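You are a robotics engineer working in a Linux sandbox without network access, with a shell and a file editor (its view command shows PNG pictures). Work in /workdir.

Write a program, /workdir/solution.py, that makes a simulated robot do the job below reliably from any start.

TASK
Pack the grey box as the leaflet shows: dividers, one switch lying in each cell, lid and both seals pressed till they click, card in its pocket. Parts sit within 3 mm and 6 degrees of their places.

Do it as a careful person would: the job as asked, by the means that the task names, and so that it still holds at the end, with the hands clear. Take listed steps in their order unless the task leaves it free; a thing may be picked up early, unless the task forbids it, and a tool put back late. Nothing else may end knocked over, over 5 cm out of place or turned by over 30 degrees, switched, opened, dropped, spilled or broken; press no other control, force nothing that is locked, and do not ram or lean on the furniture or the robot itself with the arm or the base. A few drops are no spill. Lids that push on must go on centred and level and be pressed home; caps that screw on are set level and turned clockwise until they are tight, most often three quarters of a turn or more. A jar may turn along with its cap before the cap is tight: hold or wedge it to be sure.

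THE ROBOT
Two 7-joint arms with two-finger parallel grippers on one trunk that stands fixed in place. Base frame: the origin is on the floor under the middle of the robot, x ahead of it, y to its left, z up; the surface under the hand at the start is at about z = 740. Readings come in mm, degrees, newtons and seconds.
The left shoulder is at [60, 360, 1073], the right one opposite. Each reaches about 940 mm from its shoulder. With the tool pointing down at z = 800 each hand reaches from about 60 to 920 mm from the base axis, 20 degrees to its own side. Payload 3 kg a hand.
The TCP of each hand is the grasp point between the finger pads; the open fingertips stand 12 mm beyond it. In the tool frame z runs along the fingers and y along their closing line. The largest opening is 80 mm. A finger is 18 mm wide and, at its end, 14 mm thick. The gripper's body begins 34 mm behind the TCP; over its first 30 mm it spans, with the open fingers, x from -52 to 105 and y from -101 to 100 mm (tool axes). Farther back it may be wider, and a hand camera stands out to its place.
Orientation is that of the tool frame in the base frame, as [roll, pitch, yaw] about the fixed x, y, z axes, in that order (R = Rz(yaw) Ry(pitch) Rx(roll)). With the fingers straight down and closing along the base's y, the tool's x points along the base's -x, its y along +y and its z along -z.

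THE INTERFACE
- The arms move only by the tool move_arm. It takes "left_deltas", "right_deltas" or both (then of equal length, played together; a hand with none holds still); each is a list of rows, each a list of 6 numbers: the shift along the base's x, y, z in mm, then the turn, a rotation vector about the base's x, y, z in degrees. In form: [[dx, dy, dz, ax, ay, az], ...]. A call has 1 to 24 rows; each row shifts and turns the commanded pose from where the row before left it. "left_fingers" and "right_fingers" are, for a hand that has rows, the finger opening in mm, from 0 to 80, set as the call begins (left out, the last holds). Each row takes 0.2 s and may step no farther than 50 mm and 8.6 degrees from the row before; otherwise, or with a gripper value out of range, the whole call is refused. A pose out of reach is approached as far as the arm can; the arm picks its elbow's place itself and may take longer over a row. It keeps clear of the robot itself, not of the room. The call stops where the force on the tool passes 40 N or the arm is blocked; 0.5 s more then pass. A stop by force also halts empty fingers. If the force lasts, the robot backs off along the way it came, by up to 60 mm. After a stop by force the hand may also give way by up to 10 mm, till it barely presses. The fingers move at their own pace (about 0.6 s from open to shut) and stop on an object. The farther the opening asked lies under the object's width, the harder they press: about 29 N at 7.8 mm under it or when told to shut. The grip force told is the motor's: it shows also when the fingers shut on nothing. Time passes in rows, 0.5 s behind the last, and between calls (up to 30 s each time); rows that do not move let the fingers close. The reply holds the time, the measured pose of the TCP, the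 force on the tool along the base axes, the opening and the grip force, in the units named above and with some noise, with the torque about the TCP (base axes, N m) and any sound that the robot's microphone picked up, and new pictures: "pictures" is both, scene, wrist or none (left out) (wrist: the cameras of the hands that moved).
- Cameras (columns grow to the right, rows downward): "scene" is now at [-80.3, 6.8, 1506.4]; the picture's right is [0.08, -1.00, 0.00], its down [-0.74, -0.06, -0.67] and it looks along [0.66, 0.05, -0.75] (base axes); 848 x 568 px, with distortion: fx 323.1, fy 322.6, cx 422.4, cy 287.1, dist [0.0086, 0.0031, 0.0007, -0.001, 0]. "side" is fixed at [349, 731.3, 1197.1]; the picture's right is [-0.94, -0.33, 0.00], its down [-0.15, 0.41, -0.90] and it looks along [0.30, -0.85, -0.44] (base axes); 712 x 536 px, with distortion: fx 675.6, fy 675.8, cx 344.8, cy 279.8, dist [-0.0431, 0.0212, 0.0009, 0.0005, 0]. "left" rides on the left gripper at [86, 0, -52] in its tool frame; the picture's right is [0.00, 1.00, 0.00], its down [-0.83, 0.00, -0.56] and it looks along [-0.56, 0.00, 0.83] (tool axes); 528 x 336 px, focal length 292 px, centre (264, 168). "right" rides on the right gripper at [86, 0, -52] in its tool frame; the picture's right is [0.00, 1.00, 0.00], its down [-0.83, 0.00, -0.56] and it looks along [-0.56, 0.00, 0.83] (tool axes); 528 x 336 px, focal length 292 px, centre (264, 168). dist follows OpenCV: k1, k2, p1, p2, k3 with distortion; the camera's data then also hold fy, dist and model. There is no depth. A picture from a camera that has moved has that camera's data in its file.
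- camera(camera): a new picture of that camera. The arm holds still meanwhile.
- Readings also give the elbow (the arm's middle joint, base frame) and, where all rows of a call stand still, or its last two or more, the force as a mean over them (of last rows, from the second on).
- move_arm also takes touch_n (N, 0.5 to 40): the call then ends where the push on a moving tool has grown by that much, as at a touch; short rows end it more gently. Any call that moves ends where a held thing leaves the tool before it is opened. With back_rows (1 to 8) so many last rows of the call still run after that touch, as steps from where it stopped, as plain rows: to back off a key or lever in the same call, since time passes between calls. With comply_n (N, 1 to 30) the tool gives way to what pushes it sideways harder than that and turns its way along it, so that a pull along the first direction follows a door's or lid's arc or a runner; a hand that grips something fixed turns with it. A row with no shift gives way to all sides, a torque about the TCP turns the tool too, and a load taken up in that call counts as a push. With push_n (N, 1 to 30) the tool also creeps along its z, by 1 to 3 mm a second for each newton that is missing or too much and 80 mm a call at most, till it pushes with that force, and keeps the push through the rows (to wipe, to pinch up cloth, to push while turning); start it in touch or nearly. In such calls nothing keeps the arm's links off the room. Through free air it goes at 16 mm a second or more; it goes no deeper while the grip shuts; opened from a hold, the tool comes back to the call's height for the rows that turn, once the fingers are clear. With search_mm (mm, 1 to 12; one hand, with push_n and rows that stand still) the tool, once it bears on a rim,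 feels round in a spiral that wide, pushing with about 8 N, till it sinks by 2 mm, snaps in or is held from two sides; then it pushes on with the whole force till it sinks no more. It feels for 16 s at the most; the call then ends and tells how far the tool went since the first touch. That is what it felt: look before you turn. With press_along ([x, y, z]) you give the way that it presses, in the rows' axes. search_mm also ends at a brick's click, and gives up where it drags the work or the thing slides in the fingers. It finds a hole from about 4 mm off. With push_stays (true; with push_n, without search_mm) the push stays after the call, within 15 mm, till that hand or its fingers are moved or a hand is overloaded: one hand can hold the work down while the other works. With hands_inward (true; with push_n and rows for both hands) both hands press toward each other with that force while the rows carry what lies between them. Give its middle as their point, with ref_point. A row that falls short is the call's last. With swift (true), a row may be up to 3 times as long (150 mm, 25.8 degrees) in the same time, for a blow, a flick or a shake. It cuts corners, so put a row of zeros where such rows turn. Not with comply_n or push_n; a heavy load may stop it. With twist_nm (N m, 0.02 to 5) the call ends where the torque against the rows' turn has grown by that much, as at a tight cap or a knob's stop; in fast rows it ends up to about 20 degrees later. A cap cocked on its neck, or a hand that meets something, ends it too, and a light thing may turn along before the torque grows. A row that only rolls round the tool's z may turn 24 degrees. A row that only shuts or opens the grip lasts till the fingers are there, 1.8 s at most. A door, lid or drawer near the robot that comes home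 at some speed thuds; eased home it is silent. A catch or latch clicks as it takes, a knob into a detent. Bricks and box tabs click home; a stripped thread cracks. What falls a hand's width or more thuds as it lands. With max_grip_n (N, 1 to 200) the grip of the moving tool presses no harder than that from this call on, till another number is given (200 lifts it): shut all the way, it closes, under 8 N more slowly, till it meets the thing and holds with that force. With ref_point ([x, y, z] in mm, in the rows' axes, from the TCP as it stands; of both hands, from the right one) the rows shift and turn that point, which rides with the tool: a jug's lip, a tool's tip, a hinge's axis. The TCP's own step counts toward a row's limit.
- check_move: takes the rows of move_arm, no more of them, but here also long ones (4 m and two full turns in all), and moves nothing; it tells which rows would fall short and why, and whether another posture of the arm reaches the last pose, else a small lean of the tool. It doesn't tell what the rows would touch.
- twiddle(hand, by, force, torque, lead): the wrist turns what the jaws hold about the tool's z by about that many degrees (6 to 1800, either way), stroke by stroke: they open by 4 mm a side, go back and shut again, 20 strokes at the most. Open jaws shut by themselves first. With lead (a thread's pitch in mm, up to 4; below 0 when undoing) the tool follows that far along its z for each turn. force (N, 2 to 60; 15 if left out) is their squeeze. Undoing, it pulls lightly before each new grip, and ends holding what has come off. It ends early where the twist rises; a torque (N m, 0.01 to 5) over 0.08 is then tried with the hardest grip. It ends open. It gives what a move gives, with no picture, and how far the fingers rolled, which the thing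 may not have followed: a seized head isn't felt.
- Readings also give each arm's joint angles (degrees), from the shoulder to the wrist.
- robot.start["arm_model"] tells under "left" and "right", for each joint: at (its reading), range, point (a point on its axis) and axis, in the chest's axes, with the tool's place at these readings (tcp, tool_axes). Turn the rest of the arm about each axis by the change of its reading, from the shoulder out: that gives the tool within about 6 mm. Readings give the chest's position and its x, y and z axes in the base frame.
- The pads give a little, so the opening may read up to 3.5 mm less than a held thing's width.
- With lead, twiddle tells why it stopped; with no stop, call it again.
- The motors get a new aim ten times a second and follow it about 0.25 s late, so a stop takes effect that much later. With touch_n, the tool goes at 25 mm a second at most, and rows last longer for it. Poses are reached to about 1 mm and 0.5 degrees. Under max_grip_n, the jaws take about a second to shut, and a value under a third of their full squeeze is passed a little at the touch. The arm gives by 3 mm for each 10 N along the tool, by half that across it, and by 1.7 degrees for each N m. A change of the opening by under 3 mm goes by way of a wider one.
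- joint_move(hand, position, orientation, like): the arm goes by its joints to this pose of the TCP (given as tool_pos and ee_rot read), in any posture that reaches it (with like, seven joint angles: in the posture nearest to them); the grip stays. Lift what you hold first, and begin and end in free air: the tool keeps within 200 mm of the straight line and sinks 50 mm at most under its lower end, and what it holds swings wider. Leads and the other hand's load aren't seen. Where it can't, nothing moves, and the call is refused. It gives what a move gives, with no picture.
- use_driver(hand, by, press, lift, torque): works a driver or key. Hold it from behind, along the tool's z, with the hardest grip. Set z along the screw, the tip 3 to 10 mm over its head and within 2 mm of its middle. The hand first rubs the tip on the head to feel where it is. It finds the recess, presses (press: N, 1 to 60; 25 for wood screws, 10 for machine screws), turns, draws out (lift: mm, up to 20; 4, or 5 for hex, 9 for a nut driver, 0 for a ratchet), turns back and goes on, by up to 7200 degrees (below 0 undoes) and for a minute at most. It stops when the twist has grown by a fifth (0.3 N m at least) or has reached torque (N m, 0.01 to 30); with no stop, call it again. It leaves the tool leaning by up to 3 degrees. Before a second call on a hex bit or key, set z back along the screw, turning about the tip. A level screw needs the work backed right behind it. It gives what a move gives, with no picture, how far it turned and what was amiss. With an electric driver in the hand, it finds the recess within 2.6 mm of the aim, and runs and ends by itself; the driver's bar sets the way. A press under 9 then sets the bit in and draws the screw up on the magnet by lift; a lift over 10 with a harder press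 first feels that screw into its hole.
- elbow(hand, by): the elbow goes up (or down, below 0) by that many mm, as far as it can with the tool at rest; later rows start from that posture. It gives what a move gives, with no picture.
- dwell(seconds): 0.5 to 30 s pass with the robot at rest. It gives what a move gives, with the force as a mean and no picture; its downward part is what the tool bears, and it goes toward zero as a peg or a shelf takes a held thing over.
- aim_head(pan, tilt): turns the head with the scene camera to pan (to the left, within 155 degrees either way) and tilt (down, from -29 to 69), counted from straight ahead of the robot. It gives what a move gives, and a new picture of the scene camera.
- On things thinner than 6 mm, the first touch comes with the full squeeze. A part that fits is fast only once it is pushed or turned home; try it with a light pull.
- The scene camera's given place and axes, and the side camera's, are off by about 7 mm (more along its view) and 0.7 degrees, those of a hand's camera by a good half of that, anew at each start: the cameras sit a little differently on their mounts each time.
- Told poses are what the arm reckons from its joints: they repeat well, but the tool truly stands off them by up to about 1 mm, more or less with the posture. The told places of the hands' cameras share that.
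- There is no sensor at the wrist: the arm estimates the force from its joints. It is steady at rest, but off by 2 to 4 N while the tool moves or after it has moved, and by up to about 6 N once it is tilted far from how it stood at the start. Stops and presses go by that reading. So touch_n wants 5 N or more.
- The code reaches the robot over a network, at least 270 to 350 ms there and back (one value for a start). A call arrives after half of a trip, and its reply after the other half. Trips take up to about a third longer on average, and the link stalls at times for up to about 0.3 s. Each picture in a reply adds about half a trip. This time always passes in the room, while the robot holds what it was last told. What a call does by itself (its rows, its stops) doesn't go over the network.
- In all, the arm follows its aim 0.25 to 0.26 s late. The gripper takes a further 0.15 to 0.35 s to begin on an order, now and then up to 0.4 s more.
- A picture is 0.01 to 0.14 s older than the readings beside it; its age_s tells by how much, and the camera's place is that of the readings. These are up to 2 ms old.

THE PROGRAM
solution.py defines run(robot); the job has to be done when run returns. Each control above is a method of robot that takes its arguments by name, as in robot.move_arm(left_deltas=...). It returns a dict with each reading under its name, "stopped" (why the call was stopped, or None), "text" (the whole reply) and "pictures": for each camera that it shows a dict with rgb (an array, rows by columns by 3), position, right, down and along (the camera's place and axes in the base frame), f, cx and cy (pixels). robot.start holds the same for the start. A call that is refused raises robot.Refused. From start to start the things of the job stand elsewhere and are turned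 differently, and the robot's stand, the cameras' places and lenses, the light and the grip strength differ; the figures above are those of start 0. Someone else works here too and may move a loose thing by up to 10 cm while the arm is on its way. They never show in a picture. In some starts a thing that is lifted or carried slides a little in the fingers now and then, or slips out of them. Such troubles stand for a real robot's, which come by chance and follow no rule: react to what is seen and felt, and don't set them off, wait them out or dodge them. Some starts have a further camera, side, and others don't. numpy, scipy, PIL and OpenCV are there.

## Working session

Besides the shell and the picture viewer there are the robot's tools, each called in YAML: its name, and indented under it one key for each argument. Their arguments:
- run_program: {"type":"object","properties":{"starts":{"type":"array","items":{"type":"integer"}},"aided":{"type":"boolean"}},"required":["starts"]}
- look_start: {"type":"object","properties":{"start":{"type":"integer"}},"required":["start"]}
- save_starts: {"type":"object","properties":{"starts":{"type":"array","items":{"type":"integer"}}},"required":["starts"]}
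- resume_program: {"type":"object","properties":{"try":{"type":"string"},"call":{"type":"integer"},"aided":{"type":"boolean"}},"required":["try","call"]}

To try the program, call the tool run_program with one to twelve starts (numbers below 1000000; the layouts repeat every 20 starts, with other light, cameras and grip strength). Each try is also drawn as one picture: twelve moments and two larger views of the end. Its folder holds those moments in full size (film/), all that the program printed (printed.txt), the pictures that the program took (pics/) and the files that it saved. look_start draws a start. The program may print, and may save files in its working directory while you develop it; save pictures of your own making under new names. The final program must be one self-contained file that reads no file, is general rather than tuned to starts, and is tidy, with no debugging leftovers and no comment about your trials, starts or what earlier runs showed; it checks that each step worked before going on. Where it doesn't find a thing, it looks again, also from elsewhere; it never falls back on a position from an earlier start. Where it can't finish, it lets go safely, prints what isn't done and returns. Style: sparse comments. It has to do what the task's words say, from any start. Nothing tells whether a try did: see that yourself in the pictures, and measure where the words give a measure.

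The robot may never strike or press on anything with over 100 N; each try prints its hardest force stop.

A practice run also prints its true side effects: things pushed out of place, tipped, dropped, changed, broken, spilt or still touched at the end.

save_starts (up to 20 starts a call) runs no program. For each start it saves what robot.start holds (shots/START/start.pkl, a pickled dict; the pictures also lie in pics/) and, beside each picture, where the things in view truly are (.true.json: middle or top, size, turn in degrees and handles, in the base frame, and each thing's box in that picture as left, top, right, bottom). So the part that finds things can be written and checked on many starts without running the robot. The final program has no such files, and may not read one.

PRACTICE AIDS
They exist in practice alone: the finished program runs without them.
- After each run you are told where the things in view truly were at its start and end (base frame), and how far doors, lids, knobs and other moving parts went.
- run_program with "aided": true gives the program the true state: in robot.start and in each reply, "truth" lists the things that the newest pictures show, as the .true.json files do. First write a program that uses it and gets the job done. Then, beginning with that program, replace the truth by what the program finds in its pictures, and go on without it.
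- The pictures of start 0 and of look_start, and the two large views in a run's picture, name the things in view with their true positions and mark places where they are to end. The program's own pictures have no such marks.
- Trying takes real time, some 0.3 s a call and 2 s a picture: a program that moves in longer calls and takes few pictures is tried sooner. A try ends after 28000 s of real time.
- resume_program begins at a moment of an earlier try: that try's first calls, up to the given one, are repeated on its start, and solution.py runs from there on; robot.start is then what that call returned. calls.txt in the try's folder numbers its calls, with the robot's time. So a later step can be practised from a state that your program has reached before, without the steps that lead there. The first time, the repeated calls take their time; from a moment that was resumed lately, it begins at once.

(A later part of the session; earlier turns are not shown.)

```bash
cd /workdir && cat src/a_geometry.py src/b_models.py src/c_vision.py
```

```text
"""Packs the switch box: dividers, six switches, lid, two seals and the kanban card.

Lengths are in mm, angles in degrees. A pose is a 4 x 4 matrix in the base frame.
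"""
import itertools
from collections import Counter, namedtuple
from contextlib import suppress
from functools import cache, cached_property

import cv2
import numpy as np
from scipy.ndimage import gaussian_filter1d
from scipy.optimize import least_squares, linear_sum_assignment
from scipy.spatial import ConvexHull
from scipy.spatial.transform import Rotation


# ---------------------------------------------------------------- poses

def shift(x=0.0, y=0.0, z=0.0):
    pose = np.eye(4)
    pose[:3, 3] = x, y, z
    return pose


def turn(x=0.0, y=0.0, z=0.0):
    pose = np.eye(4)
    pose[:3, :3] = cv2.Rodrigues(np.radians([x, y, z]))[0]
    return pose


def raised(pose, by):
    return shift(z=by) @ pose


def nudge(six):
    return shift(*six[:3]) @ turn(*six[3:])


def six_of(pose):
    return np.r_[pose[:3, 3], Rotation.from_matrix(pose[:3, :3]).as_rotvec(degrees=True)]


def inv(pose):
    return np.linalg.inv(pose)


def apply(pose, points):
    return np.asarray(points, float) @ pose[:3, :3].T + pose[:3, 3]


def yaw_of(pose):
    return np.degrees(np.arctan2(pose[1, 0], pose[0, 0]))


def tilt_of(pose):
    return np.degrees(np.arccos(np.clip(pose[2, 2], -1, 1)))


def levelled(pose, pivot):
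    """The pose turned upright about one of its own points."""
    return shift(*apply(pose, pivot)) @ turn(z=yaw_of(pose)) @ shift(*-np.array(pivot))


def wrap(angle, period=360):
    return (angle + period / 2) % period - period / 2


def norm(vectors):
    return np.linalg.norm(vectors, axis=-1)


def unit(vector):
    return vector / max(norm(vector), 1e-9)


def step_between(a, b):
    """The shift and the turn, both in base axes, that take pose a to pose b."""
    return np.r_[b[:3, 3] - a[:3, 3], Rotation.from_matrix(b[:3, :3] @ a[:3, :3].T).as_rotvec(degrees=True)]


def stepped(pose, step):
    moved = turn(*step[3:]) @ pose
    moved[:3, 3] = pose[:3, 3] + step[:3]
    return moved


# ---------------------------------------------------------------- shapes

class Solid:
    """A convex body of one colour, with sample points along its edges."""

    def __init__(self, corners, paint, spacing=2.5):
        self.corners, self.paint = np.array(corners, float), paint
        hull = ConvexHull(self.corners)
        self.area = hull.area
        self.planes = np.unique(hull.equations.round(5) + 0.0, axis=0)
        samples = []
        for face, others in enumerate(hull.neighbors):
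            for k, other in enumerate(others):
                first, second = hull.equations[[face, other], :3]
                if other < face or first @ second > 0.9999:
                    continue
                a, b = self.corners[np.delete(hull.simplices[face], k)]
                count = max(1, int(norm((b - a) / spacing)))
                samples += [[a + (b - a) * (i + 0.5) / count, (b - a) / norm(b - a), first, second]
                            for i in range(count)]
        self.samples = np.array(samples)


def block(xs, ys, zs, paint, spacing=2.5):
    return Solid(list(itertools.product(xs, ys, zs)), paint, spacing)


def ring(centre, radius, axis, count=20):
    angles = (np.arange(count) + 0.5) * 2 * np.pi / count
    circle = np.c_[np.cos(angles), np.sin(angles)] * radius
    return np.insert(circle, axis, 0, axis=1) + centre


class Shape:
    """A union of solids. Lines are further closed outlines drawn on it, each with the normal of its face."""

    def __init__(self, solids, lines=()):
        self.solids, self.lines = solids, lines
        self.corners = np.vstack([s.corners for s in solids])
        self.middle = (self.corners.min(0) + self.corners.max(0)) / 2
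        self.radius = norm(self.corners - self.middle).max()
        self.planes = np.vstack([s.planes for s in solids])
        self.starts = np.cumsum([0] + [len(s.planes) for s in solids[:-1]])
        samples = np.vstack([s.samples for s in solids])
        paints = np.concatenate([[s.paint] * len(s.samples) for s in solids])
        point, _, first, second = samples.transpose(1, 0, 2)
        seam = np.zeros(len(point), bool)
        for a, b in ((first, second), (second, first)):
            onward = b - a * np.sum(a * b, 1, keepdims=True)
            seam |= self.clearance(point + 0.3 * onward / norm(onward)[:, None] - 0.02 * a) < 0
        samples, paints = list(samples[~seam]), list(paints[~seam])
        for outline, normal in lines:
            for a, b in zip(outline, np.roll(outline, 1, 0)):
                samples.append([(a + b) / 2, (b - a) / norm(b - a), normal, normal])
                paints.append('line')
        self.point, self.tangent, self.first, self.second = np.array(samples, float).transpose(1, 0, 2)
        self.paint = np.array(paints)
        sharp = np.sum(self.first * self.second, 1) < 0.8
        self.crease = sharp & ~np.isin(self.paint, ('black', 'pink')) | (self.paint == 'line')

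    def clearance(self, points):
        """About how far each point is outside the shape; below zero inside."""
        heights = points @ self.planes[:, :3].T + self.planes[:, 3]
        return np.maximum.reduceat(heights, self.starts, axis=1).min(1)

    def hides(self, points, eye, margin=-0.05):
        """How much of the way from each point to the eye lies behind the shape, grown by margin; zero if none."""
        near = points @ self.planes[:, :3].T + self.planes[:, 3] - margin
        slope = eye @ self.planes[:, :3].T + self.planes[:, 3] - margin - near
        slope[np.abs(slope) < 1e-9] = 1e-9
        cross = -near / slope
        enter = np.maximum.reduceat(np.where(slope < 0, cross, 0), self.starts, axis=1).clip(0)
        leave = np.minimum.reduceat(np.where(slope > 0, cross, 1), self.starts, axis=1).clip(None, 1)
        return np.max(leave * (enter < leave), axis=1)

    def filling(self, dice, count):
        """Random points inside the shape, and the paint of each."""
        shares = np.array([solid.area for solid in self.solids])
        solids = np.repeat(self.solids, np.int32(count * shares / shares.sum() + 1))
        points = [dice.dirichlet([1.3 / len(s.corners)] * len(s.corners)) @ s.corners for s in solids]
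        return np.array(points), [s.paint for s in solids]

    def rests(self):
        """The turns in which the shape can lie on a level surface."""
        planes = np.unique(ConvexHull(self.corners).equations.round(4), axis=0)
        centre = np.average([s.corners.mean(0) for s in self.solids], 0, [s.area for s in self.solids])
        feet = centre - planes[:, :3] * (planes @ np.r_[centre, 1])[:, None]
        steady = planes[np.max(feet @ planes[:, :3].T + planes[:, 3], 1) < 0.5]
        return np.array([Rotation.align_vectors([(0, 0, -1)], [plane[:3]])[0].as_matrix() for plane in steady])

    def edges_from(self, eye):
        """Indices of the edge samples that show from the eye."""
        sight = eye - self.point
        first, second = np.sum(sight * self.first, 1) > 0, np.sum(sight * self.second, 1) > 0
        index = np.flatnonzero((first != second) | (first & second & self.crease))
        return index[self.hides(self.point[index], eye) <= 0]


def joined(base, bodies):
    """One shape made of a base and of others, each at its pose on it."""
    solids = [Solid(apply(pose, solid.corners), solid.paint) for shape, pose in bodies for solid in shape.solids]
    lines = [(apply(pose, outline), normal) for shape, pose in bodies for outline, normal in shape.lines]
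    return Shape(base.solids + solids, [*base.lines, *lines])


# ---------------------------------------------------------------- the parts, each about the middle of its foot

def box_shape():
    solids = [block((-95, 95), (-55, 55), (0, 4), 'grey'),
              block((-36.5, 36.5), (-64.3, -58), (1, 26.5), 'grey'),
              block((-36.5, 36.5), (-70, -68.5), (1, 18), 'grey')]
    for s in (1, -1):
        lug = [(s * x, y, z) for x, z in ((98, 12), (98, 33), (118, 33), (118, 26)) for y in (-13, 13)]
        solids += [block((-98, 98), (s * 55, s * 58), (0, 40), 'grey'),
                   block((s * 95, s * 98), (-55, 55), (0, 40), 'grey'),
                   block((s * 36.5, s * 40.5), (-70, -58), (1, 27.5), 'grey'),
                   Solid(lug, 'grey')]
    return Shape(solids, [(ring((x, 0, 33), 3.75, 2, 12), (0, 0, 1)) for x in (-110, 110)])


def divider_shape(half, slots, mouth):
    """A plate with slots that open at the height mouth and end half way up."""
    neck = mouth + np.sign(16 - mouth) * 3
    solids = [block((-half, half), (-1.5, 1.5), (16, 32 - mouth), 'pale', 1.5)]
    for low, high in zip([-half] + slots, slots + [half]):
        a, b = low in slots, high in slots
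        solids.append(Solid([(x, y, z) for gap, z in ((1.9, 16), (1.9, neck), (4.5, mouth))
                             for x in (low + a * gap, high - b * gap) for y in (-1.5, 1.5)], 'pale', 1.5))
    return Shape(solids)


def switch_shape():
    def turned(*rings):
        return Solid(np.vstack([ring((x, y, 11.1), radius, 1, 16) for x, y, radius in rings]), 'black', 1.5)

    return Shape([turned((-14, -9.8, 11.1), (-14, -2.4, 11.1), (14.5, -9.8, 10.5), (14.5, -2.4, 10.5)),
                  turned((-13.4, -9.8, 8.6), (-13.4, -12.3, 10.3), (-13.4, -17.7, 4.7)),
                  turned((-13.4, -17.7, 4.7), (-13.4, -21.2, 4.7)),
                  block((-20.1, -7.5), (-2.4, 21.1), (4.6, 17.6), 'white', 1.5),
                  block((-7.5, -4.6), (-2.4, 12.6), (4.6, 17.6), 'white', 1.5),
                  block((-4.6, 3.4), (-2.4, 15.2), (4.6, 17.6), 'white', 1.5)])


def lid_shape():
    solids = [block((-100.9, 100.9), (-60.95, 60.95), (0, 9.1), 'yellow'),
              block((-29.5, 29.5), (-4.75, 4.75), (9.1, 25), 'yellow')]
    solids += [block((s * 100.9, s * 118), (-13.1, 13.1), (0, 4.55), 'yellow') for s in (1, -1)]
    return Shape(solids, [(ring((x, 0, 4.55), 3.8, 2, 12), (0, 0, 1)) for x in (-110, 110)])


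def seal_shape():
    def turned(*rings):
        return Solid(np.vstack([ring((0, 0, z), radius, 2) for z, radius in rings]), 'red', 1.5)

    return Shape([turned((13, 6.85), (25, 6.85)), turned((0, 1.2), (3, 2.3), (13, 2.3))])


def finger_shape(opening):
    solids = []
    for s in (1, -1):
        pad = s * opening / 2
        solids += [block((-8.8, 8.8), (pad, pad + s * 14.6), (-8, TIP), 'black'),
                   Solid([(x * half, pad + s * y, z) for half, thick, z in ((8.8, 14.6, -8), (10.5, 28, -30), (10.5, 28, -45))
                          for x in (1, -1) for y in (0, thick)], 'white', 4)]
    return Shape(solids)


@cache
def hand_shape(opening):
    """The fingers, the gripper's body, the camera on its stalk and the wrist."""
    body = [(i * x, j * y, z) for x, y, z in ((21, 93, -34), (23, 102, -42), (26, 104, -100)) for i in (1, -1) for j in (1, -1)]
    wrist = np.vstack([ring((0, 0, z), radius, 2, 12) for z, radius in ((-45, 54), (-260, 66))])
    return Shape(finger_shape(opening).solids + [Solid(body, 'white', 8), Solid(wrist, 'white', 13),
                                                 block((72, 113), (-18, 18), (-90, -48), 'black', 8),
                                                 block((20, 72), (-18, 18), (-115, -60), 'black', 8)])


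def finger_marks(opening):
    """The white strips beside the pads, which the hand's camera always sees."""
    return Shape([block((8.49, 8.5), (s * (opening / 2 + 9.57), s * (opening / 2 + 14.57)), (-5.8, 9.83), 'white', 0.5)
                  for s in (1, -1)])


TABLE = 740.0
TIP = 10.5
DOWN = turn(y=180)
MOUNT = shift(86.3, 0, -52.1) @ turn(y=-34.2) @ turn(z=90)
BOX, SWITCH, LID, SEAL = box_shape(), switch_shape(), lid_shape(), seal_shape()
SHORT, LONG = divider_shape(54.5, [0], 32), divider_shape(94.5, [-32.17, 32.17], 0)
CARD = Shape([block((-36, 36), (-1, 1), (0, 50), 'pink', (1.5, 0.08, 1.5))])
RACK = Shape([block((-70, 70), (-9, 112), (0, 3), 'grey')])
RACK_ROWS = ((CARD, 0), (SHORT, 35), (SHORT, 69), (LONG, 103))
FULL_RACK = joined(RACK, [(shape, shift(0, behind, 3)) for shape, behind in RACK_ROWS])


# ---------------------------------------------------------------- seeing

def ramp(values, zero, one):
    return np.clip((values - zero) / (one - zero), 0, 1)


def paints_of(rgb):
    """How much each pixel looks like each paint, from 0 to 1."""
    rgb = cv2.GaussianBlur(rgb, (0, 0), 0.7)
    logs = np.log(rgb + 8)
    green, blue = logs[..., 1] - logs[..., 0], logs[..., 2] - logs[..., 0]
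    light = rgb.mean(2)
    table = ramp(blue, 0.3, 0.45) * ramp(blue - green, -0.08, 0)
    bright = (table > 0.9) & (light > 0.5 * np.median(light))
    shade = light / (cv2.medianBlur(np.uint8(light), 81) + 1.0)
    light /= np.median(light[bright] if bright.mean() > 0.05 else light)
    plain = ramp(abs(blue), 0.42, 0.27) * ramp(abs(green), 0.3, 0.2)
    return {'blue': table * ramp(light, 0.35, 0.5),
            'black': ramp(light, 0.6, 0.4) * np.float32(0.7 + 0.3 * ramp(shade, 0.8, 0.5)),
            'white': plain * ramp(light, 0.6, 1.1),
            'pale': plain * ramp(light, 0.6, 1.1),
            'grey': plain * ramp(light, 0.2, 0.35) * ramp(light, 1.7, 1.3),
            'yellow': ramp(blue - green, -0.25, -0.45) * ramp(abs(green + 0.25), 0.35, 0.25),
            'red': ramp(green, -0.35, -0.55) * ramp(blue, -0.3, -0.5) * ramp(blue - green, -0.5, -0.3),
            'pink': ramp(green, -0.12, -0.27) * ramp(blue - green, -0.06, 0.03) * ramp(blue, -0.75, -0.55)}


def sample(image, pixels, outside=0.0, how=cv2.INTER_LINEAR):
    return cv2.remap(image, pixels.astype(np.float32), None, how, borderValue=outside)


class View:
    """A picture of a hand's camera."""

    def __init__(self, arm, picture):
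        self.arm, self.opening = arm, arm.opening
        self.focal, self.centre = picture['f'], np.array([picture['cx'], picture['cy']]) - 0.5
        axes = Rotation.from_matrix(np.c_[picture['right'], picture['down'], picture['along']]).as_matrix()
        self.tool = arm.pose.copy()
        self.tool[:3, :3] = axes @ MOUNT[:3, :3].T
        rgb = picture['rgb'].astype(np.float32)
        self.size = np.array(rgb.shape[1::-1])
        self.colours = cv2.GaussianBlur(cv2.cvtColor(rgb, cv2.COLOR_RGB2YCrCb), (0, 0), 0.6)
        self.paints = paints_of(rgb)
        pinkness = cv2.GaussianBlur(rgb @ np.float32([0.5, -1, 0.5]), (0, 0), 0.8).clip(0)
        self.unprinted = np.dstack([cv2.morphologyEx(pinkness, cv2.MORPH_CLOSE, np.ones((9, 9)))] * 3)
        self.fingers = (finger_shape(self.opening), self.tool)

    @property
    def camera(self):
        return self.tool @ self.arm.mount

    @property
    def eye(self):
        return self.camera[:3, 3]

    @property
    def field(self):
        """The middle and the radius of the patch of table that the picture shows well."""
        return self.onto(apply(self.camera, (0, 0, 100)), TABLE), 1.1 * (self.eye[2] - TABLE)

    def lens(self, points):
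< truncated lines 345-381 >
...s = []
    for pose in poses:
        solids = sorted(shape.solids, key=lambda s: -norm(apply(pose, s.corners.mean(0)) - view.eye))
        outlines.append([(s.paint, (view.onto(apply(pose, s.corners), middle[2]) - middle)[:, :2] / cell) for s in solids])
    half = min(int(max(abs(points).max() for outline in outlines for _, points in outline)), 60) + 5
    span = int(radius / cell) + 1
    ticks = np.arange(-half - span, half + span + 1) * cell
    pixels = view.project(middle + np.dstack([*np.meshgrid(ticks, ticks), np.zeros((len(ticks),) * 2)]))
    hidden = view.covered([view.fingers, *blinds], 3)
    names = sorted({s.paint for s in shape.solids})
    seen = [sample(np.where(hidden, 0.3, view.paints[name]), pixels, 0.3) for name in names]
    scores = []
    for outline in outlines:
        labels = np.zeros((2 * half + 1,) * 2, np.uint8)
        for paint, points in outline:
            fill(labels, points + half, names.index(paint) + 1)
        around = cv2.dilate(labels, np.ones((7, 7))) > 0
        score = 0
        for label, image in enumerate(seen, 1):
            inside, outside = labels == label, around & (labels != label)
            weights = np.float32(inside / max(inside.sum(), 1) - outside / max(outside.sum(), 1))
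            score = score + cv2.matchTemplate(image, weights, cv2.TM_CCORR) / len(names)
        scores.append(score)
    best, which = np.max(scores, 0), np.argmax(scores, 0)
    found = []
    while len(found) < 14 and best.max() > 0.25:
        row, column = np.unravel_index(best.argmax(), best.shape)
        found.append((best.max(), shift((column - span) * cell, (row - span) * cell) @ poses[which[row, column]]))
        cv2.circle(best, (int(column), int(row)), int(shape.radius / cell), 0, -1)
    return found


def search(view, shape, rest, near, radius, blinds=()):
    """Places within radius of near where the picture looks like the shape, resting on the table as given."""
    def turned(place, step):
        spin = [0] if shape is SEAL and abs(rest[2, 2]) > 0.99 else np.arange(0, 360, step)
        centred = shift(*-apply(rest, shape.middle)[:2]) @ rest
        return [shift(place[0], place[1], view.arm.table) @ turn(z=yaw) @ centred for yaw in spin]

    found = []
    for _, rough in matches(view, shape, turned(near, 15), radius, blinds):
        found += matches(view, shape, turned(apply(rough, shape.middle), 5), shape.radius / 3, blinds)[:1]
    return sorted(found, key=lambda entry: -entry[0])


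class Outline:
    """The samples on a shape's edges that show in a view."""

    def __init__(self, view, shape, pose, blinds):
        index = shape.edges_from(apply(inv(pose), view.eye))
        index = index[view.shows(apply(pose, shape.point[index]))]
        for blind, place in blinds:
            local = inv(place)
            index = index[blind.hides(apply(local @ pose, shape.point[index]), apply(local, view.eye), 0.8) <= 0]
        self.view, self.points = view, shape.point[index]
        self.image = view.unprinted if shape is CARD else view.colours
        self.pixels = view.project(apply(pose, self.points))
        along = view.project(apply(pose, self.points + 0.1 * shape.tangent[index])) - self.pixels
        self.along = along / np.maximum(norm(along), 1e-9)[:, None]
        self.across = self.along[:, ::-1] * (1, -1)

    def drift(self, in_camera):
        """How far the edges would move, in pixels, were the shape at this pose in the camera's frame."""
        return np.sum((self.view.lens(apply(in_camera, self.points)) - self.pixels) * self.across, 1)

    def colours(self, steps):
        lines = self.pixels[:, None] + self.across[:, None] * steps[:, None]
        return sum(sample(self.image, np.clip(lines + self.along[:, None] * k, 2, self.view.size - 3),
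                          how=cv2.INTER_CUBIC) for k in (-1, 0, 1)) / 3


class Fit:
    """Moves a shape until its edges lie on those in the views.

    spread is how far the pose may be off, as shifts and turns in the axes of frame.
    support is the share of the shape's visible edges that the pictures bear out.
    """

    def __init__(self, views, shape, pose, spread, blinds=(), frame=None, on_fingers=False):
        self.shape = shape
        self.sights = [(view, blinds if on_fingers else [view.fingers, *blinds]) for view in views]
        frame = shift(*apply(pose, shape.middle)) if frame is None else frame
        self.moved = lambda x: frame @ nudge(x) @ inv(frame) @ pose
        self.spread, self.x = np.array(spread, float), np.zeros(6)
        self.pose, self.support = pose, 0.0
        dice = np.random.default_rng(0)
        for scale in (1, 0.25, 0, 0, 0):
            if not self.trace():
                return
            self.x += self.leap(dice, scale) if scale else self.polish()
            self.pose = self.moved(self.x)
        if self.trace():
            self.snap()
            self.support = float(np.mean(self.weight * ramp(abs(self.offset), 1.6, 0.8)))

    @property
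    def evidence(self):
        return self.count * (self.support - 0.35)

    def trace(self):
        outlines = [Outline(view, self.shape, self.pose, blinds) for view, blinds in self.sights]
        self.outlines = [outline for outline in outlines if len(outline.points)]
        self.count = sum(len(outline.points) for outline in outlines)
        if self.count < 12:
            return False
        poses = [self.moved(self.x + step) for step in np.eye(6) * 0.01]
        self.rates = np.hstack([[o.drift(inv(o.view.camera) @ pose) for pose in poses] for o in self.outlines]).T / 0.01
        return True

    def profiles(self, reach):
        """The contrast across each edge in half-pixel steps, and the same with only its peaks left."""
        steps = np.arange(-2 * reach - 1, 2 * reach + 2) / 2
        colours = np.vstack([outline.colours(steps) for outline in self.outlines])
        contrast = norm(colours[:, 2:] - colours[:, :-2])
        peaks = (contrast >= np.roll(contrast, 1, 1)) & (contrast > np.roll(contrast, -1, 1))
        peaks[:, [0, -1]] = False
        return steps[1:-1], contrast, contrast * peaks

    def leap(self, dice, scale):
        """The best of many random steps, narrowed down in rounds."""
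        reach = int(np.clip(1.5 * scale * np.max(abs(self.rates) @ self.spread), 4, 60))
        peaks = ramp(self.profiles(reach)[2], 3, 14)
        ranges = 3 * np.linalg.svd(self.rates * self.spread, compute_uv=False) / np.sqrt(self.count)
        best = np.zeros((12, 6))
        for width in scale * np.array([1, 0.4, 0.15]):
            tries = np.vstack([best, np.repeat(best, 120, 0) + dice.uniform(-1.5, 1.5, (1440, 6)) * self.spread * width])
            blur = max(1.2, 1.3 * np.max((np.cumprod(ranges * width) / 1000) ** (1 / np.arange(1, 7))))
            strength = np.minimum(gaussian_filter1d(peaks, blur, axis=1) * blur * 2.5, 1)
            columns = np.clip(np.int32(2 * (tries @ self.rates.T + reach) + 0.5), 0, 4 * reach)
            score = strength[np.arange(self.count), columns].mean(1)
            best = tries[np.argsort(0.004 * norm((self.x + tries) / self.spread) ** 2 - score)[:12]]
        return best[0]

    def snap(self):
        steps, contrast, peaks = self.profiles(3)
        best = np.clip(np.argmax(np.minimum(peaks, 14) * np.exp(-steps ** 2 / 4), 1), 1, len(steps) - 2)
        before, at, after = (contrast[np.arange(self.count), best + k] for k in (-1, 0, 1))
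        self.offset = steps[best] + np.clip((before - after) / np.minimum(before - 2 * at + after, -1e-6), -1, 1) / 4
        self.weight = ramp(peaks[np.arange(self.count), best], 2.5, 7)

    def polish(self):
        self.snap()
        step = np.zeros(6)
        for _ in range(4):
            trust = self.weight / (1 + ((self.offset - self.rates @ step) / 0.5) ** 2) * min(2, 150 / self.count)
            weighted = self.rates.T * trust
            step = np.linalg.solve(weighted @ self.rates + np.diag(self.spread ** -2),
                                   weighted @ self.offset - self.x / self.spread ** 2)
        return step

    def misses(self, mount, pose):
        """How far the matched edges would be off, in pixels, with this camera mount and this pose."""
        drift = np.concatenate([o.drift(inv(o.view.tool @ mount) @ pose) for o in self.outlines])
        return self.weight * (drift - self.offset)


def calibrate(arm, views, fits):
    """Finds how the camera sits on the hand from views of the box and the fingers. Gives the box's pose."""
    start = shift(*fits[0].pose[:2, 3], TABLE) @ turn(z=yaw_of(fits[0].pose))

    def misses(x, marks):
        spread = (3, 3, 6, 0.5, 0.5, 0.5, 50, 50, 1 if marks else 0.1, 0.01, 0.01, 50)
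        mount = MOUNT @ nudge(x[:6])
        return np.concatenate([fit.misses(mount, start @ nudge(x[6:])) for fit in fits] + [x / spread]
                              + [m.misses(mount, view.tool) for m, view in zip(marks, views) if m.support > 0.6])

    x = least_squares(misses, np.zeros(12), loss='soft_l1', args=([],)).x
    arm.mount = MOUNT @ nudge(x[:6])
    marks = [Fit([v], finger_marks(v.opening), v.tool, (0.7, 0.7, 3, 0.1, 0.1, 0.1), on_fingers=True) for v in views]
    note('marks', [(round(m.support, 2), m.x[:3]) for m in marks])  # dev
    for loss in ('soft_l1', 'cauchy'):
        x = least_squares(misses, x, loss=loss, args=(marks,)).x
    arm.mount, arm.table = MOUNT @ nudge(x[:6]), TABLE + x[8]
    return start @ shift(*x[6:9]) @ turn(z=x[11])


def right_way_up(views, pose):
    """The card's pose with the barcode, which looks the same all along its height, near the foot."""
    def roughness(way):
        pixels = [view.project(apply(way, band)) for view in views]
        return sum(sample(view.colours, seen)[..., 0].std(1).mean() for view, seen in zip(views, pixels))

    band = np.array([[(x, 0, z) for z in np.arange(9, 18)] for x in np.arange(-26, 27)])
    return min(pose, pose @ shift(z=50) @ turn(y=180), key=roughness)


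def votes(view, paints, voxels, bodies, clutter):
    """For each paint and voxel, how much the view speaks for (up to 1) or against (down to -2) a thing there."""
    rays = np.dstack([*np.meshgrid(*map(np.arange, view.size)), np.full(view.size[::-1], view.focal)]) - (*view.centre, 0)
    ground = view.onto(apply(view.camera, rays), TABLE)
    cover = np.zeros(view.size[::-1], np.float32)
    for shape, pose in [view.fingers, *bodies]:
        mask = view.covered([(shape, pose)])
        behind = shape.hides(apply(inv(pose), ground[mask]), apply(inv(pose), view.eye), 0.5)
        cover[mask] = np.maximum(cover[mask], behind * (view.eye[2] - TABLE))
    alike = view.covered([(shape, pose) for shape, pose in bodies if shape.solids[0].paint in paints]) | clutter(ground)
    on_box = view.covered([(shape, pose) for shape, pose in bodies if shape is BOX], 3)
    shade = view.colours[..., 0] / np.median(np.r_[view.colours[on_box, 0], 1])
    unlike_box = {'black': np.interp(shade, (0.3, 0.55, 0.9), (1, 0, -1)), 'white': np.interp(shade, (0.6, 1.3, 1.9), (-0.3, 0, 1))}
    pixels = view.project(voxels).reshape(len(voxels), -1, 2)
    shown = voxels[..., 2] > TABLE - 2 + sample(cover, pixels, 1000, cv2.INTER_NEAREST).reshape(voxels.shape[:3])
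    shaded = 0.9 * view.paints['grey'] * (paints[-1] in ('white', 'pale'))
    total = np.minimum(shaded + sum(view.paints[paint] for paint in paints), 1)
    maps = [np.min([3 * (0.4 * view.paints[paint] + 0.6 * total) - 2, ~alike, np.where(on_box, unlike_box.get(paint, 1), 1)], 0)
            for paint in paints]
    return np.array([sample(np.float32(image), pixels).reshape(shown.shape) * shown for image in maps]) - 0.1 * ~shown


def evolve(score, turns, middles, spread, dice):
    """Improves many poses by random steps that shrink. Gives the best that differ, each with its score."""
    for count, scale in zip(np.geomspace(300, 40, 24).astype(int), np.geomspace(0.3, 0.015, 24)):
        best = np.repeat(np.argsort(-score(turns, middles))[:count], 30)
        steps = dice.normal(size=(len(best), 6)) * spread * scale * np.tile(np.linspace(0, 1, 30), count)[:, None]
        turns, middles = Rotation.from_rotvec(steps[:, 3:]).as_matrix() @ turns[best], middles[best] + steps[:, :3]
        best = score(turns, middles).reshape(count, 30).argmax(1) + 30 * np.arange(count)
        turns, middles = turns[best], middles[best]
    found, scores = [], score(turns, middles)
    for k in np.argsort(-scores):
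        pose = shift(*middles[k])
        pose[:3, :3] = turns[k]
        if scores[k] > 0 and all(norm(step_between(pose, other)) > 10 for _, other in found):
            found.append((scores[k], pose))
    return found[:8]


def locate(views, shape, near, radius, bodies, clutter):
    """Looks for a shape that may lie any way up, also on or against other things. Gives a merit and a fit."""
    cell = max(1.8, shape.radius / 35)
    corner = np.array([near[0] - radius, near[1] - radius, TABLE - cell])
    size = np.int32(np.array([2 * radius, 2 * radius, 70 + shape.radius / 2]) / cell)
    voxels = corner + cell * np.moveaxis(np.indices(size), 0, -1)
    dice = np.random.default_rng(0)
    points, paints = shape.filling(dice, 120)
    names, layer = np.unique(paints, return_inverse=True)
    field = np.mean([votes(view, names, voxels, bodies, clutter) for view in views], axis=0)
    field[:, [0, -1]] = field[:, :, [0, -1]] = field[..., [0, -1]] = -1
    odds = field.max(0).clip(0).ravel() ** 4
    if not odds.any():
        return 0, None

    def score(turns, middles):
        index = np.int32((middles[:, None] + (points - shape.middle) @ turns.swapaxes(1, 2) - corner) / cell + 0.5)
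        return field[(layer, *np.moveaxis(index.clip(0, size - 1), -1, 0))].mean(1)

    def checked(bonus, centred):
        fit = Fit(views, shape, centred @ shift(*-shape.middle), (2, 2, 2, 6, 6, 6), bodies)
        fit = Fit(views, shape, fit.pose, (1, 1, 1, 3, 3, 3), bodies)
        return fit.support + bonus, fit

    rests = shape.rests()
    lying = Rotation.from_euler('z', dice.uniform(0, 7, (20000, 1))).as_matrix() @ dice.choice(rests, 20000)
    found = []
    for turns, tilts in ((lying, 0), (Rotation.from_quat(dice.normal(size=(30000, 4))).as_matrix(), 1)):
        middles = dice.choice(voxels.reshape(-1, 3), len(turns), p=odds / odds.sum())
        middles -= np.einsum('nij,nj->ni', turns, dice.choice(points, len(turns)) - shape.middle)
        guesses = evolve(score, turns, middles, [shape.radius / 2.5] * 3 + [tilts, tilts, 1], dice)
        found += [checked(rating / 2 - 0.1 * tilts, pose) for rating, pose in guesses]
    merit, fit = max(found, key=lambda entry: entry[0], default=(0, None))
    if fit:
        found += [checked(merit - fit.support, fit.pose @ shift(*shape.middle) @ turn(*half)) for half in 180 * np.eye(3)]
    note('locate', [(round(float(m), 2), round(f.support, 2), f.count) for m, f in sorted(found, key=lambda e: -e[0])[:4]])  # dev
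    return max(found, key=lambda entry: entry[0], default=(0, None))
```

```bash
cd /workdir && sed -n 60,105p src/c_vision.py; cat src/d_arm.py src/e_kinds.py
```

```text
    def field(self):
        """The middle and the radius of the patch of table that the picture shows well."""
        return self.onto(apply(self.camera, (0, 0, 100)), TABLE), 1.1 * (self.eye[2] - TABLE)

    def lens(self, points):
        return points[..., :2] / np.maximum(points[..., 2:], 1) * self.focal + self.centre

    def project(self, points):
        return self.lens(apply(inv(self.camera), points))

    def onto(self, points, height):
        """Where the lines of sight through the points meet a level plane."""
        rays = points - self.eye
        return self.eye + rays * (height - self.eye[2]) / np.minimum(rays[..., 2:], -1)

    def blobs(self, paint, height):
        """Where the largest patches of a paint would be, were they at this height."""
        _, _, stats, middles = cv2.connectedComponentsWithStats(np.uint8(self.paints[paint] > 0.5))
        rays = [np.r_[middles[k] - self.centre, self.focal] for k in np.argsort(-stats[:, 4])[1:4] if stats[k, 4] > 60]
        return [self.onto(apply(self.camera, ray), height) for ray in rays]

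    def shows(self, points, border=4):
        pixels = self.project(points)
        return ((pixels > border) & (pixels < self.size - border)).all(-1)

    def covered(self, bodies, grow=7):
        mask = np.zeros(self.size[::-1], np.uint8)
        for shape, pose in bodies:
            for solid in shape.solids:
                fill(mask, self.project(apply(pose, solid.corners)), 1)
        return cv2.dilate(mask, np.ones((grow, grow))) > 0


def fill(image, points, value):
    cv2.fillConvexPoly(image, cv2.convexHull(np.int32(np.clip(points, -4000, 4000) * 8)), value, shift=3)


def matches(view, shape, poses, radius, blinds):
    """Slides the painted outline of a shape over the picture. Gives (score, pose) for the best places."""
    middle = apply(poses[0], shape.middle)
    cell = max(shape.radius / 22, radius / 150)
    outlines = []
    for pose in poses:
        solids = sorted(shape.solids, key=lambda s: -norm(apply(pose, s.corners.mean(0)) - view.eye))
        outlines.append([(s.paint, (view.onto(apply(pose, s.corners), middle[2]) - middle)[:, :2] / cell) for s in solids])
    half = min(int(max(abs(points).max() for outline in outlines for _, points in outline)), 60) + 5


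# ---------------------------------------------------------------- an arm

class Trouble(Exception):
    """A step did not go as it should."""


def upright(x, y, z, heading=0.0):
    return shift(x, y, z) @ turn(z=heading) @ DOWN


def lean_of(pose):
    """The shortest turn that takes straight down to the tool's z."""
    return unit(np.cross((0, 0, -1), pose[:3, 2])) * (180 - tilt_of(pose))


class Arm:
    def __init__(self, robot, side):
        self.robot, self.side = robot, side
        self.sign = 1 if side == 'left' else -1
        self.shoulder = np.array([60, 360 * self.sign, 1073])
        self.mount, self.table = MOUNT, TABLE
        self.load, self.clicked = None, False
        self.read(robot.start)
        self.aim, self.easy_joints = self.pose, self.joints

    def read(self, reply):
        self.pose = shift(*reply[f'{self.side}_tool_pos'])
        self.pose[:3, :3] = Rotation.from_euler('xyz', reply[f'{self.side}_ee_rot'], degrees=True).as_matrix()
        self.opening, self.joints = reply[f'{self.side}_opening'], list(reply[f'{self.side}_joint angles'])
        self.force = np.array(reply[f'{self.side}_wrist_force'])
        self.clicked |= any(sound in str(reply.get('heard')) for sound in ('snap', 'click'))

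    def twist(self, pose):
        """The tool's heading, counted so that the wrist can turn there, and how far that is from mid-range."""
        out = pose[:3, 3] - self.shoulder
        middle = np.degrees(np.arctan2(out[1], out[0])) - 45 * self.sign
        off = wrap(yaw_of(turn(*-lean_of(pose)) @ pose @ DOWN) - middle)
        return middle + off, abs(off)

    def path(self, start, goal, pace=45.0, swing=8.0):
        a, b = (np.r_[pose[:3, 3], lean_of(pose), self.twist(pose)[0]] for pose in (start, goal))
        count = int(max(norm((b - a)[:3]) / pace, norm((b - a)[3:]) / swing) + 0.999999)
        return [shift(*p[:3]) @ turn(*p[3:6]) @ turn(z=p[6]) @ DOWN for p in np.linspace(a, b, count + 1)]

    def rows(self, goals, *speeds):
        paths = [self.path(a, b, *speeds) for a, b in zip((self.aim,) + goals, goals)]
        return [step_between(a, b).tolist() for path in paths for a, b in zip(path, path[1:])]

    def go(self, *goals, pace=45.0, rest=0, fingers=None, look=False, **options):
        rows = self.rows(goals, pace) + [[0] * 6] * (rest + look) or [[0] * 6]
        if fingers is not None:
            options[f'{self.side}_fingers'] = float(fingers)
        for first in range(0, len(rows), 24):
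            if look and first + 24 >= len(rows):
                options['pictures'] = 'wrist'
            reply = self.robot.move_arm(**{f'{self.side}_deltas': rows[first:first + 24]}, **options)
            self.read(reply)
            short = any('out of reach' in key for key in reply)
            if reply['stopped'] or short:
                break
        self.aim = goals[-1] if goals else self.aim
        lag = step_between(self.aim, self.pose)
        if reply['stopped'] or norm(lag[:3]) > 2.5:
            self.aim = stepped(self.aim, lag * (1, 1, 1, 0, 0, 0))
        if norm(lag[3:]) > 1.2:
            self.aim = stepped(self.aim, lag * (0, 0, 0, 1, 1, 1))
        if self.load:
            self.load.pose = self.pose @ inv(self.load.grasp)
            if self.opening < self.load.width / 4:
                self.load = None
                raise Trouble('a part slipped out of the fingers')
        if reply['stopped'] and not {'touch_n', 'push_n'} & set(options):
            raise Trouble(reply['stopped'])
        if short and not look and norm(lag) > 3:
            raise Trouble(f'the {self.side} arm fell short')
        return reply

    def look(self, *goals, **options):
        return View(self, self.go(*goals, look=True, **options)['pictures'][self.side])

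    def way(self, goal, height):
        """Up, across and down, so that the tool travels at least this high over the table."""
        level = max(self.table + height, min(self.aim[2, 3], goal[2, 3]))
        return [raised(pose, max(0, level - pose[2, 3])) for pose in (self.aim, goal)] + [goal]

    def feel(self, *goals, force=7.0, pace=5.0):
        """A slow move that ends at a touch; tells whether it did. The next move makes up for the arm's lag."""
        touched = self.go(*goals, pace=pace, touch_n=force)['stopped'] is not None
        if touched: note('   feel', touched, step_between(goals[-1], self.pose), self.force)  # dev
        self.aim = stepped(self.aim, step_between(self.aim, self.pose) * (0.5, 0.5, 0.5, 0, 0, 0))
        return touched

    def grip(self, opening, force=200):
        self.go(fingers=min(opening, 80), max_grip_n=force)
        return self.opening

    def release(self, room=10.0):
        """Where there is little room the grip is eased first, so that the jaws overshoot less."""
        self.load, held = None, self.opening
        if room < 5:
            self.grip(held - 0.3)
        self.grip(held + room)

    def press(self, force):
        """Pushes down and takes off the sideways force that this raises.

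        Beyond the 30 N that can be asked for, the arm's give of 0.3 mm a newton makes up the rest.
        """
        if force <= 30:
            self.go(rest=6, push_n=force, press_along=[0, 0, -1])
        deeper = np.clip(0.3 * (force - norm(self.force)), 0, 1.5) if force > 30 else 0
        if force > 12:
            self.go(shift(*0.13 * self.force[:2], -deeper) @ self.aim, rest=3)
        note('   press', force, self.pose[:3, 3], self.force, self.clicked)  # dev

    def click(self, forces):
        """Presses harder and harder until a click has been heard, then eases off."""
        for force in itertools.takewhile(lambda _: not self.clicked, forces):
            self.press(force)
        self.press(4)
        return self.clicked

    def unwind(self):
        """Brings the elbow, which wanders in wide turns of the wrist, back over the arm."""
        angles = Rotation.from_matrix(self.aim[:3, :3]).as_euler('xyz', degrees=True)
        with suppress(self.robot.Refused):
            self.read(self.robot.joint_move(hand=self.side, position=self.aim[:3, 3].tolist(),
                                            orientation=angles.tolist(), like=self.easy_joints))
        note('UNWIND', self.side, self.joints, step_between(self.aim, self.pose))  # dev

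    def strain(self, pose):
        """A cost that grows toward the end of the arm's reach and of the wrist's turn."""
        axis = pose[:3, 2]
        flange = pose[:3, 3] - 207 * axis - self.shoulder
        along = flange @ axis
        stretch = np.hypot(along, norm(flange - along * axis) - 88)
        twist = self.twist(pose)[1]
        if not 240 < stretch < 716 or twist > 157:
            return np.inf
        return 7 * ramp(stretch, 630, 716) ** 2 + 3 * ramp(twist, 100, 157) ** 2 + stretch / 500

    def reaches(self, *goals):
        reply = self.robot.check_move(**{f'{self.side}_deltas': self.rows(goals, 300, 80)[:24]})
        if f'{self.side} hand would fall short' in reply: note('   check', reply.get(f'{self.side} hand would fall short'))  # dev
        return f'{self.side} hand would fall short' not in reply


# ---------------------------------------------------------------- how the parts are held and where they go

# grasp is the tool's pose in the part's frame, width what lies between the pads and room how much wider they open.
Hold = namedtuple('Hold', 'grasp width cost room', defaults=[0.0, 10.0])
# A slot has one or more places that look alike. lean is how the part is tilted from its place as it is let go.
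Slot = namedtuple('Slot', 'step kind places lean')


def pinches(point, frames, pitches, width, cost=0.0, back=6.0, room=10.0):
    """Holds that close along the y of each frame, pitched about it, with the TCP that far back from the point."""
    return [Hold(shift(*point) @ frame @ DOWN @ turn(y=pitch) @ shift(z=-back), width, cost, room)
            for frame in frames for pitch in pitches]


def rocked(angle, y, z):
    """A turn toward +y about the line along x at this y and z."""
    return shift(0, y, z) @ turn(x=-angle) @ shift(0, -y, -z)


def descent(*heights, x=0.0, y=0.0):
    return [(x, y, height) for height in heights]


class Kind:
    """A part goes into the box in one of its grasps; the other holds serve to bring it into a better place first.

    It is lowered by way of the stages, each an offset from its seat. presses are the forces to try, if it has to click.
    play scales how far it may have slid along the pads and swung between them.
    """

    def __init__(self, name, shape, grasps, others, stages, presses=(), play=1):
        self.name, self.shape, self.grasps, self.play = name, shape, grasps, play
        self.stages, self.hover, self.presses = stages, stages[0][2], presses
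        self.racked, self.stands = shape in (SHORT, LONG, CARD), shape not in (SEAL, CARD)
        self.holds = grasps + [hold for hold in others if
                               hand_shape(hold.width + 2).clearance(apply(inv(hold.grasp), shape.point)).min() > 0]
        ticks = [np.linspace(-half, half, int(half / 2) + 2) for half in shape.corners[:, :2].max(0)]
        self.footprint = np.array(list(itertools.product(*ticks, [0])))

    def fits(self, grasp):
        """Whether the part can go into the box as it is held."""
        steps = np.array([step_between(hold.grasp, grasp) for hold in self.grasps]) / (self.play, 1, 1, 1, self.play, 1)
        return np.any((norm(steps[:, :3]) < 5) & (norm(steps[:, 3:]) < 5.5))

    def tidied(self, pose, box):
        """Of the poses that look alike, the one that suits the holds and places; upright if it nearly is."""
        if self.shape is SEAL:
            pose = pose @ turn(z=np.degrees(np.arctan2(pose[2, 1], pose[2, 0])))
        if self.racked:
            pose = max((pose @ way for way in ALONG_Y), key=lambda turned: turned[:3, 0] @ box[:3, 0])
        return levelled(pose, self.shape.middle) if tilt_of(pose) < 4 else pose


AHEAD, ABOUT = [np.eye(4)], [turn(z=180)]
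ALONG_Y, ALONG_X = AHEAD + ABOUT, [turn(z=90), turn(z=-90)]
ALONG_Z, ANY_SIDE = [turn(x=90), turn(x=-90)], [turn(z=yaw) for yaw in range(0, 360, 15)]
STRAIGHT, LEANING, ROUND = (0, 10, -10), (20, -20, 30, -30, 40, -40), range(0, 360, 15)


def divider_kind(name, shape, off, pitches):
    grasps = pinches((-off, 0, 24), AHEAD, pitches, 3) + pinches((off, 0, 24), ABOUT, pitches, 3)
    others = []
    for x in np.array([-1, -0.4, 0.4, 1]) * shape.corners[:, 0].max() * 0.8:
        others += pinches((x, 0, 16), ALONG_Y, ROUND, 3, cost=1, back=13)
        others += pinches((x, 0, 16), ALONG_Z, (0, 180), 32, cost=3, back=TIP, room=8)
    return Kind(name, shape, grasps, others, descent(48, 39, 33) + [(2, 0, 32.5), (-2, 0, 31.5)] + descent(30, -3))


def switch_kind():
    def also_narrow(holds):
        return holds + [hold._replace(room=6, cost=hold.cost + 4) for hold in holds]

    grasps = pinches((14.5, -6.1, 21), AHEAD, STRAIGHT, 7.4) + pinches((14.5, -6.1, 21), ABOUT, STRAIGHT, 7.4, cost=3)
    others = (pinches((14.5, -6.1, 19), ALONG_Y, LEANING, 7.4, cost=1, back=4)
              + pinches((14.5, -6.1, 11.1), ALONG_Y, ROUND, 7.4, cost=1, back=13.5)
              + pinches((-8.35, 8, 11.1), ALONG_X, ROUND, 23.5, cost=1, back=8)
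              + pinches((-13.8, 16, 11.1), ALONG_Z, ROUND, 13, cost=2, back=8)
              + pinches((6, -6.1, 11.1), ALONG_Z, ROUND, 21.6, cost=3, back=8)
              + pinches((0, -6.1, 11.1), ALONG_X, ROUND, 49.4, cost=5, back=7))
    return Kind('switch', SWITCH, also_narrow(grasps), also_narrow(others), descent(46, 40, 15, 0))


SHORT_DIVIDER = divider_kind('short divider', SHORT, 16, STRAIGHT + LEANING[:2])
LONG_DIVIDER = divider_kind('long divider', LONG, 12, STRAIGHT)
DOOR_SWITCH = switch_kind()
BOX_LID = Kind('lid', LID, pinches((0, 0, 17), ALONG_Y, STRAIGHT + LEANING[:2], 9.8),
               pinches((0, 0, 19), ALONG_Y, LEANING[2:], 9.8),
               descent(28, 18, 10, 4), (20, 27, 30, 33, 35, 37))
PUSH_SEAL = Kind('seal', SEAL, pinches((0, 0, 21.5), ANY_SIDE, STRAIGHT + LEANING[:4], 13.2),
                 pinches((0, 0, 2.5), ALONG_Y, ROUND, 4.6, back=7)
                 + pinches((0, 0, 20), ALONG_Y, ROUND, 13.2, cost=1, back=7),
                 descent(28, 22, 16, 4), (7, 10, 14, 18))
KANBAN = Kind('card', CARD, pinches((0, 0, 47), ALONG_Y, STRAIGHT, 1.5),
              [hold for point in itertools.product((-27, 27), [0], (9, 41)) for hold in pinches(point, ALONG_Y, ROUND, 1.5, 1)]
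              + pinches((0, 0, 11), ALONG_X, (90, -90), 72, cost=4, back=TIP, room=8),
              descent(46, 36, 27, 19, y=-0.7) + descent(16, 0), play=5)


def slots(step, kind, xs, y, z, turns, lean=np.eye(4)):
    return [Slot(step, kind, [shift(x, y, z) @ way for way in turns], lean) for x in xs]


# A switch is tipped in its cell, so that the opening fingers clear the walls.
CELLS = (-64.33, 0, 64.33)
LEAFLET = (slots('the short dividers', SHORT_DIVIDER, (-32.17, 32.17), 0, 4, ALONG_X)
           + slots('the long divider', LONG_DIVIDER, [0], 0, 4, AHEAD)
           + slots('the back row of switches', DOOR_SWITCH, CELLS, 28.25, 4, AHEAD, rocked(7.5, -2.4, 0))
           + slots('the front row of switches', DOOR_SWITCH, CELLS, -28.25, 4, AHEAD, rocked(10, -2.4, 0))
           + slots('the lid', BOX_LID, [0], 0, 33.6, ALONG_Y)
           + slots('the seals', PUSH_SEAL, (-110, 110), 0, 25.2, ANY_SIDE[::2])
           + slots('the card', KANBAN, [0], -66, 4, AHEAD, shift(y=-0.5) @ rocked(3, 0, 0)))


class Part:
    """grasp is the tool's pose in the part's frame while it is held; place is its pose in the box's once packed."""

    def __init__(self, kind, pose):
        self.kind, self.shape, self.pose = kind, kind.shape, pose
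        self.grasp = self.width = self.slot = self.place = None
        self.tried, self.corrections = [], 0

    @property
    def middle(self):
        return apply(self.pose, self.shape.middle)
```

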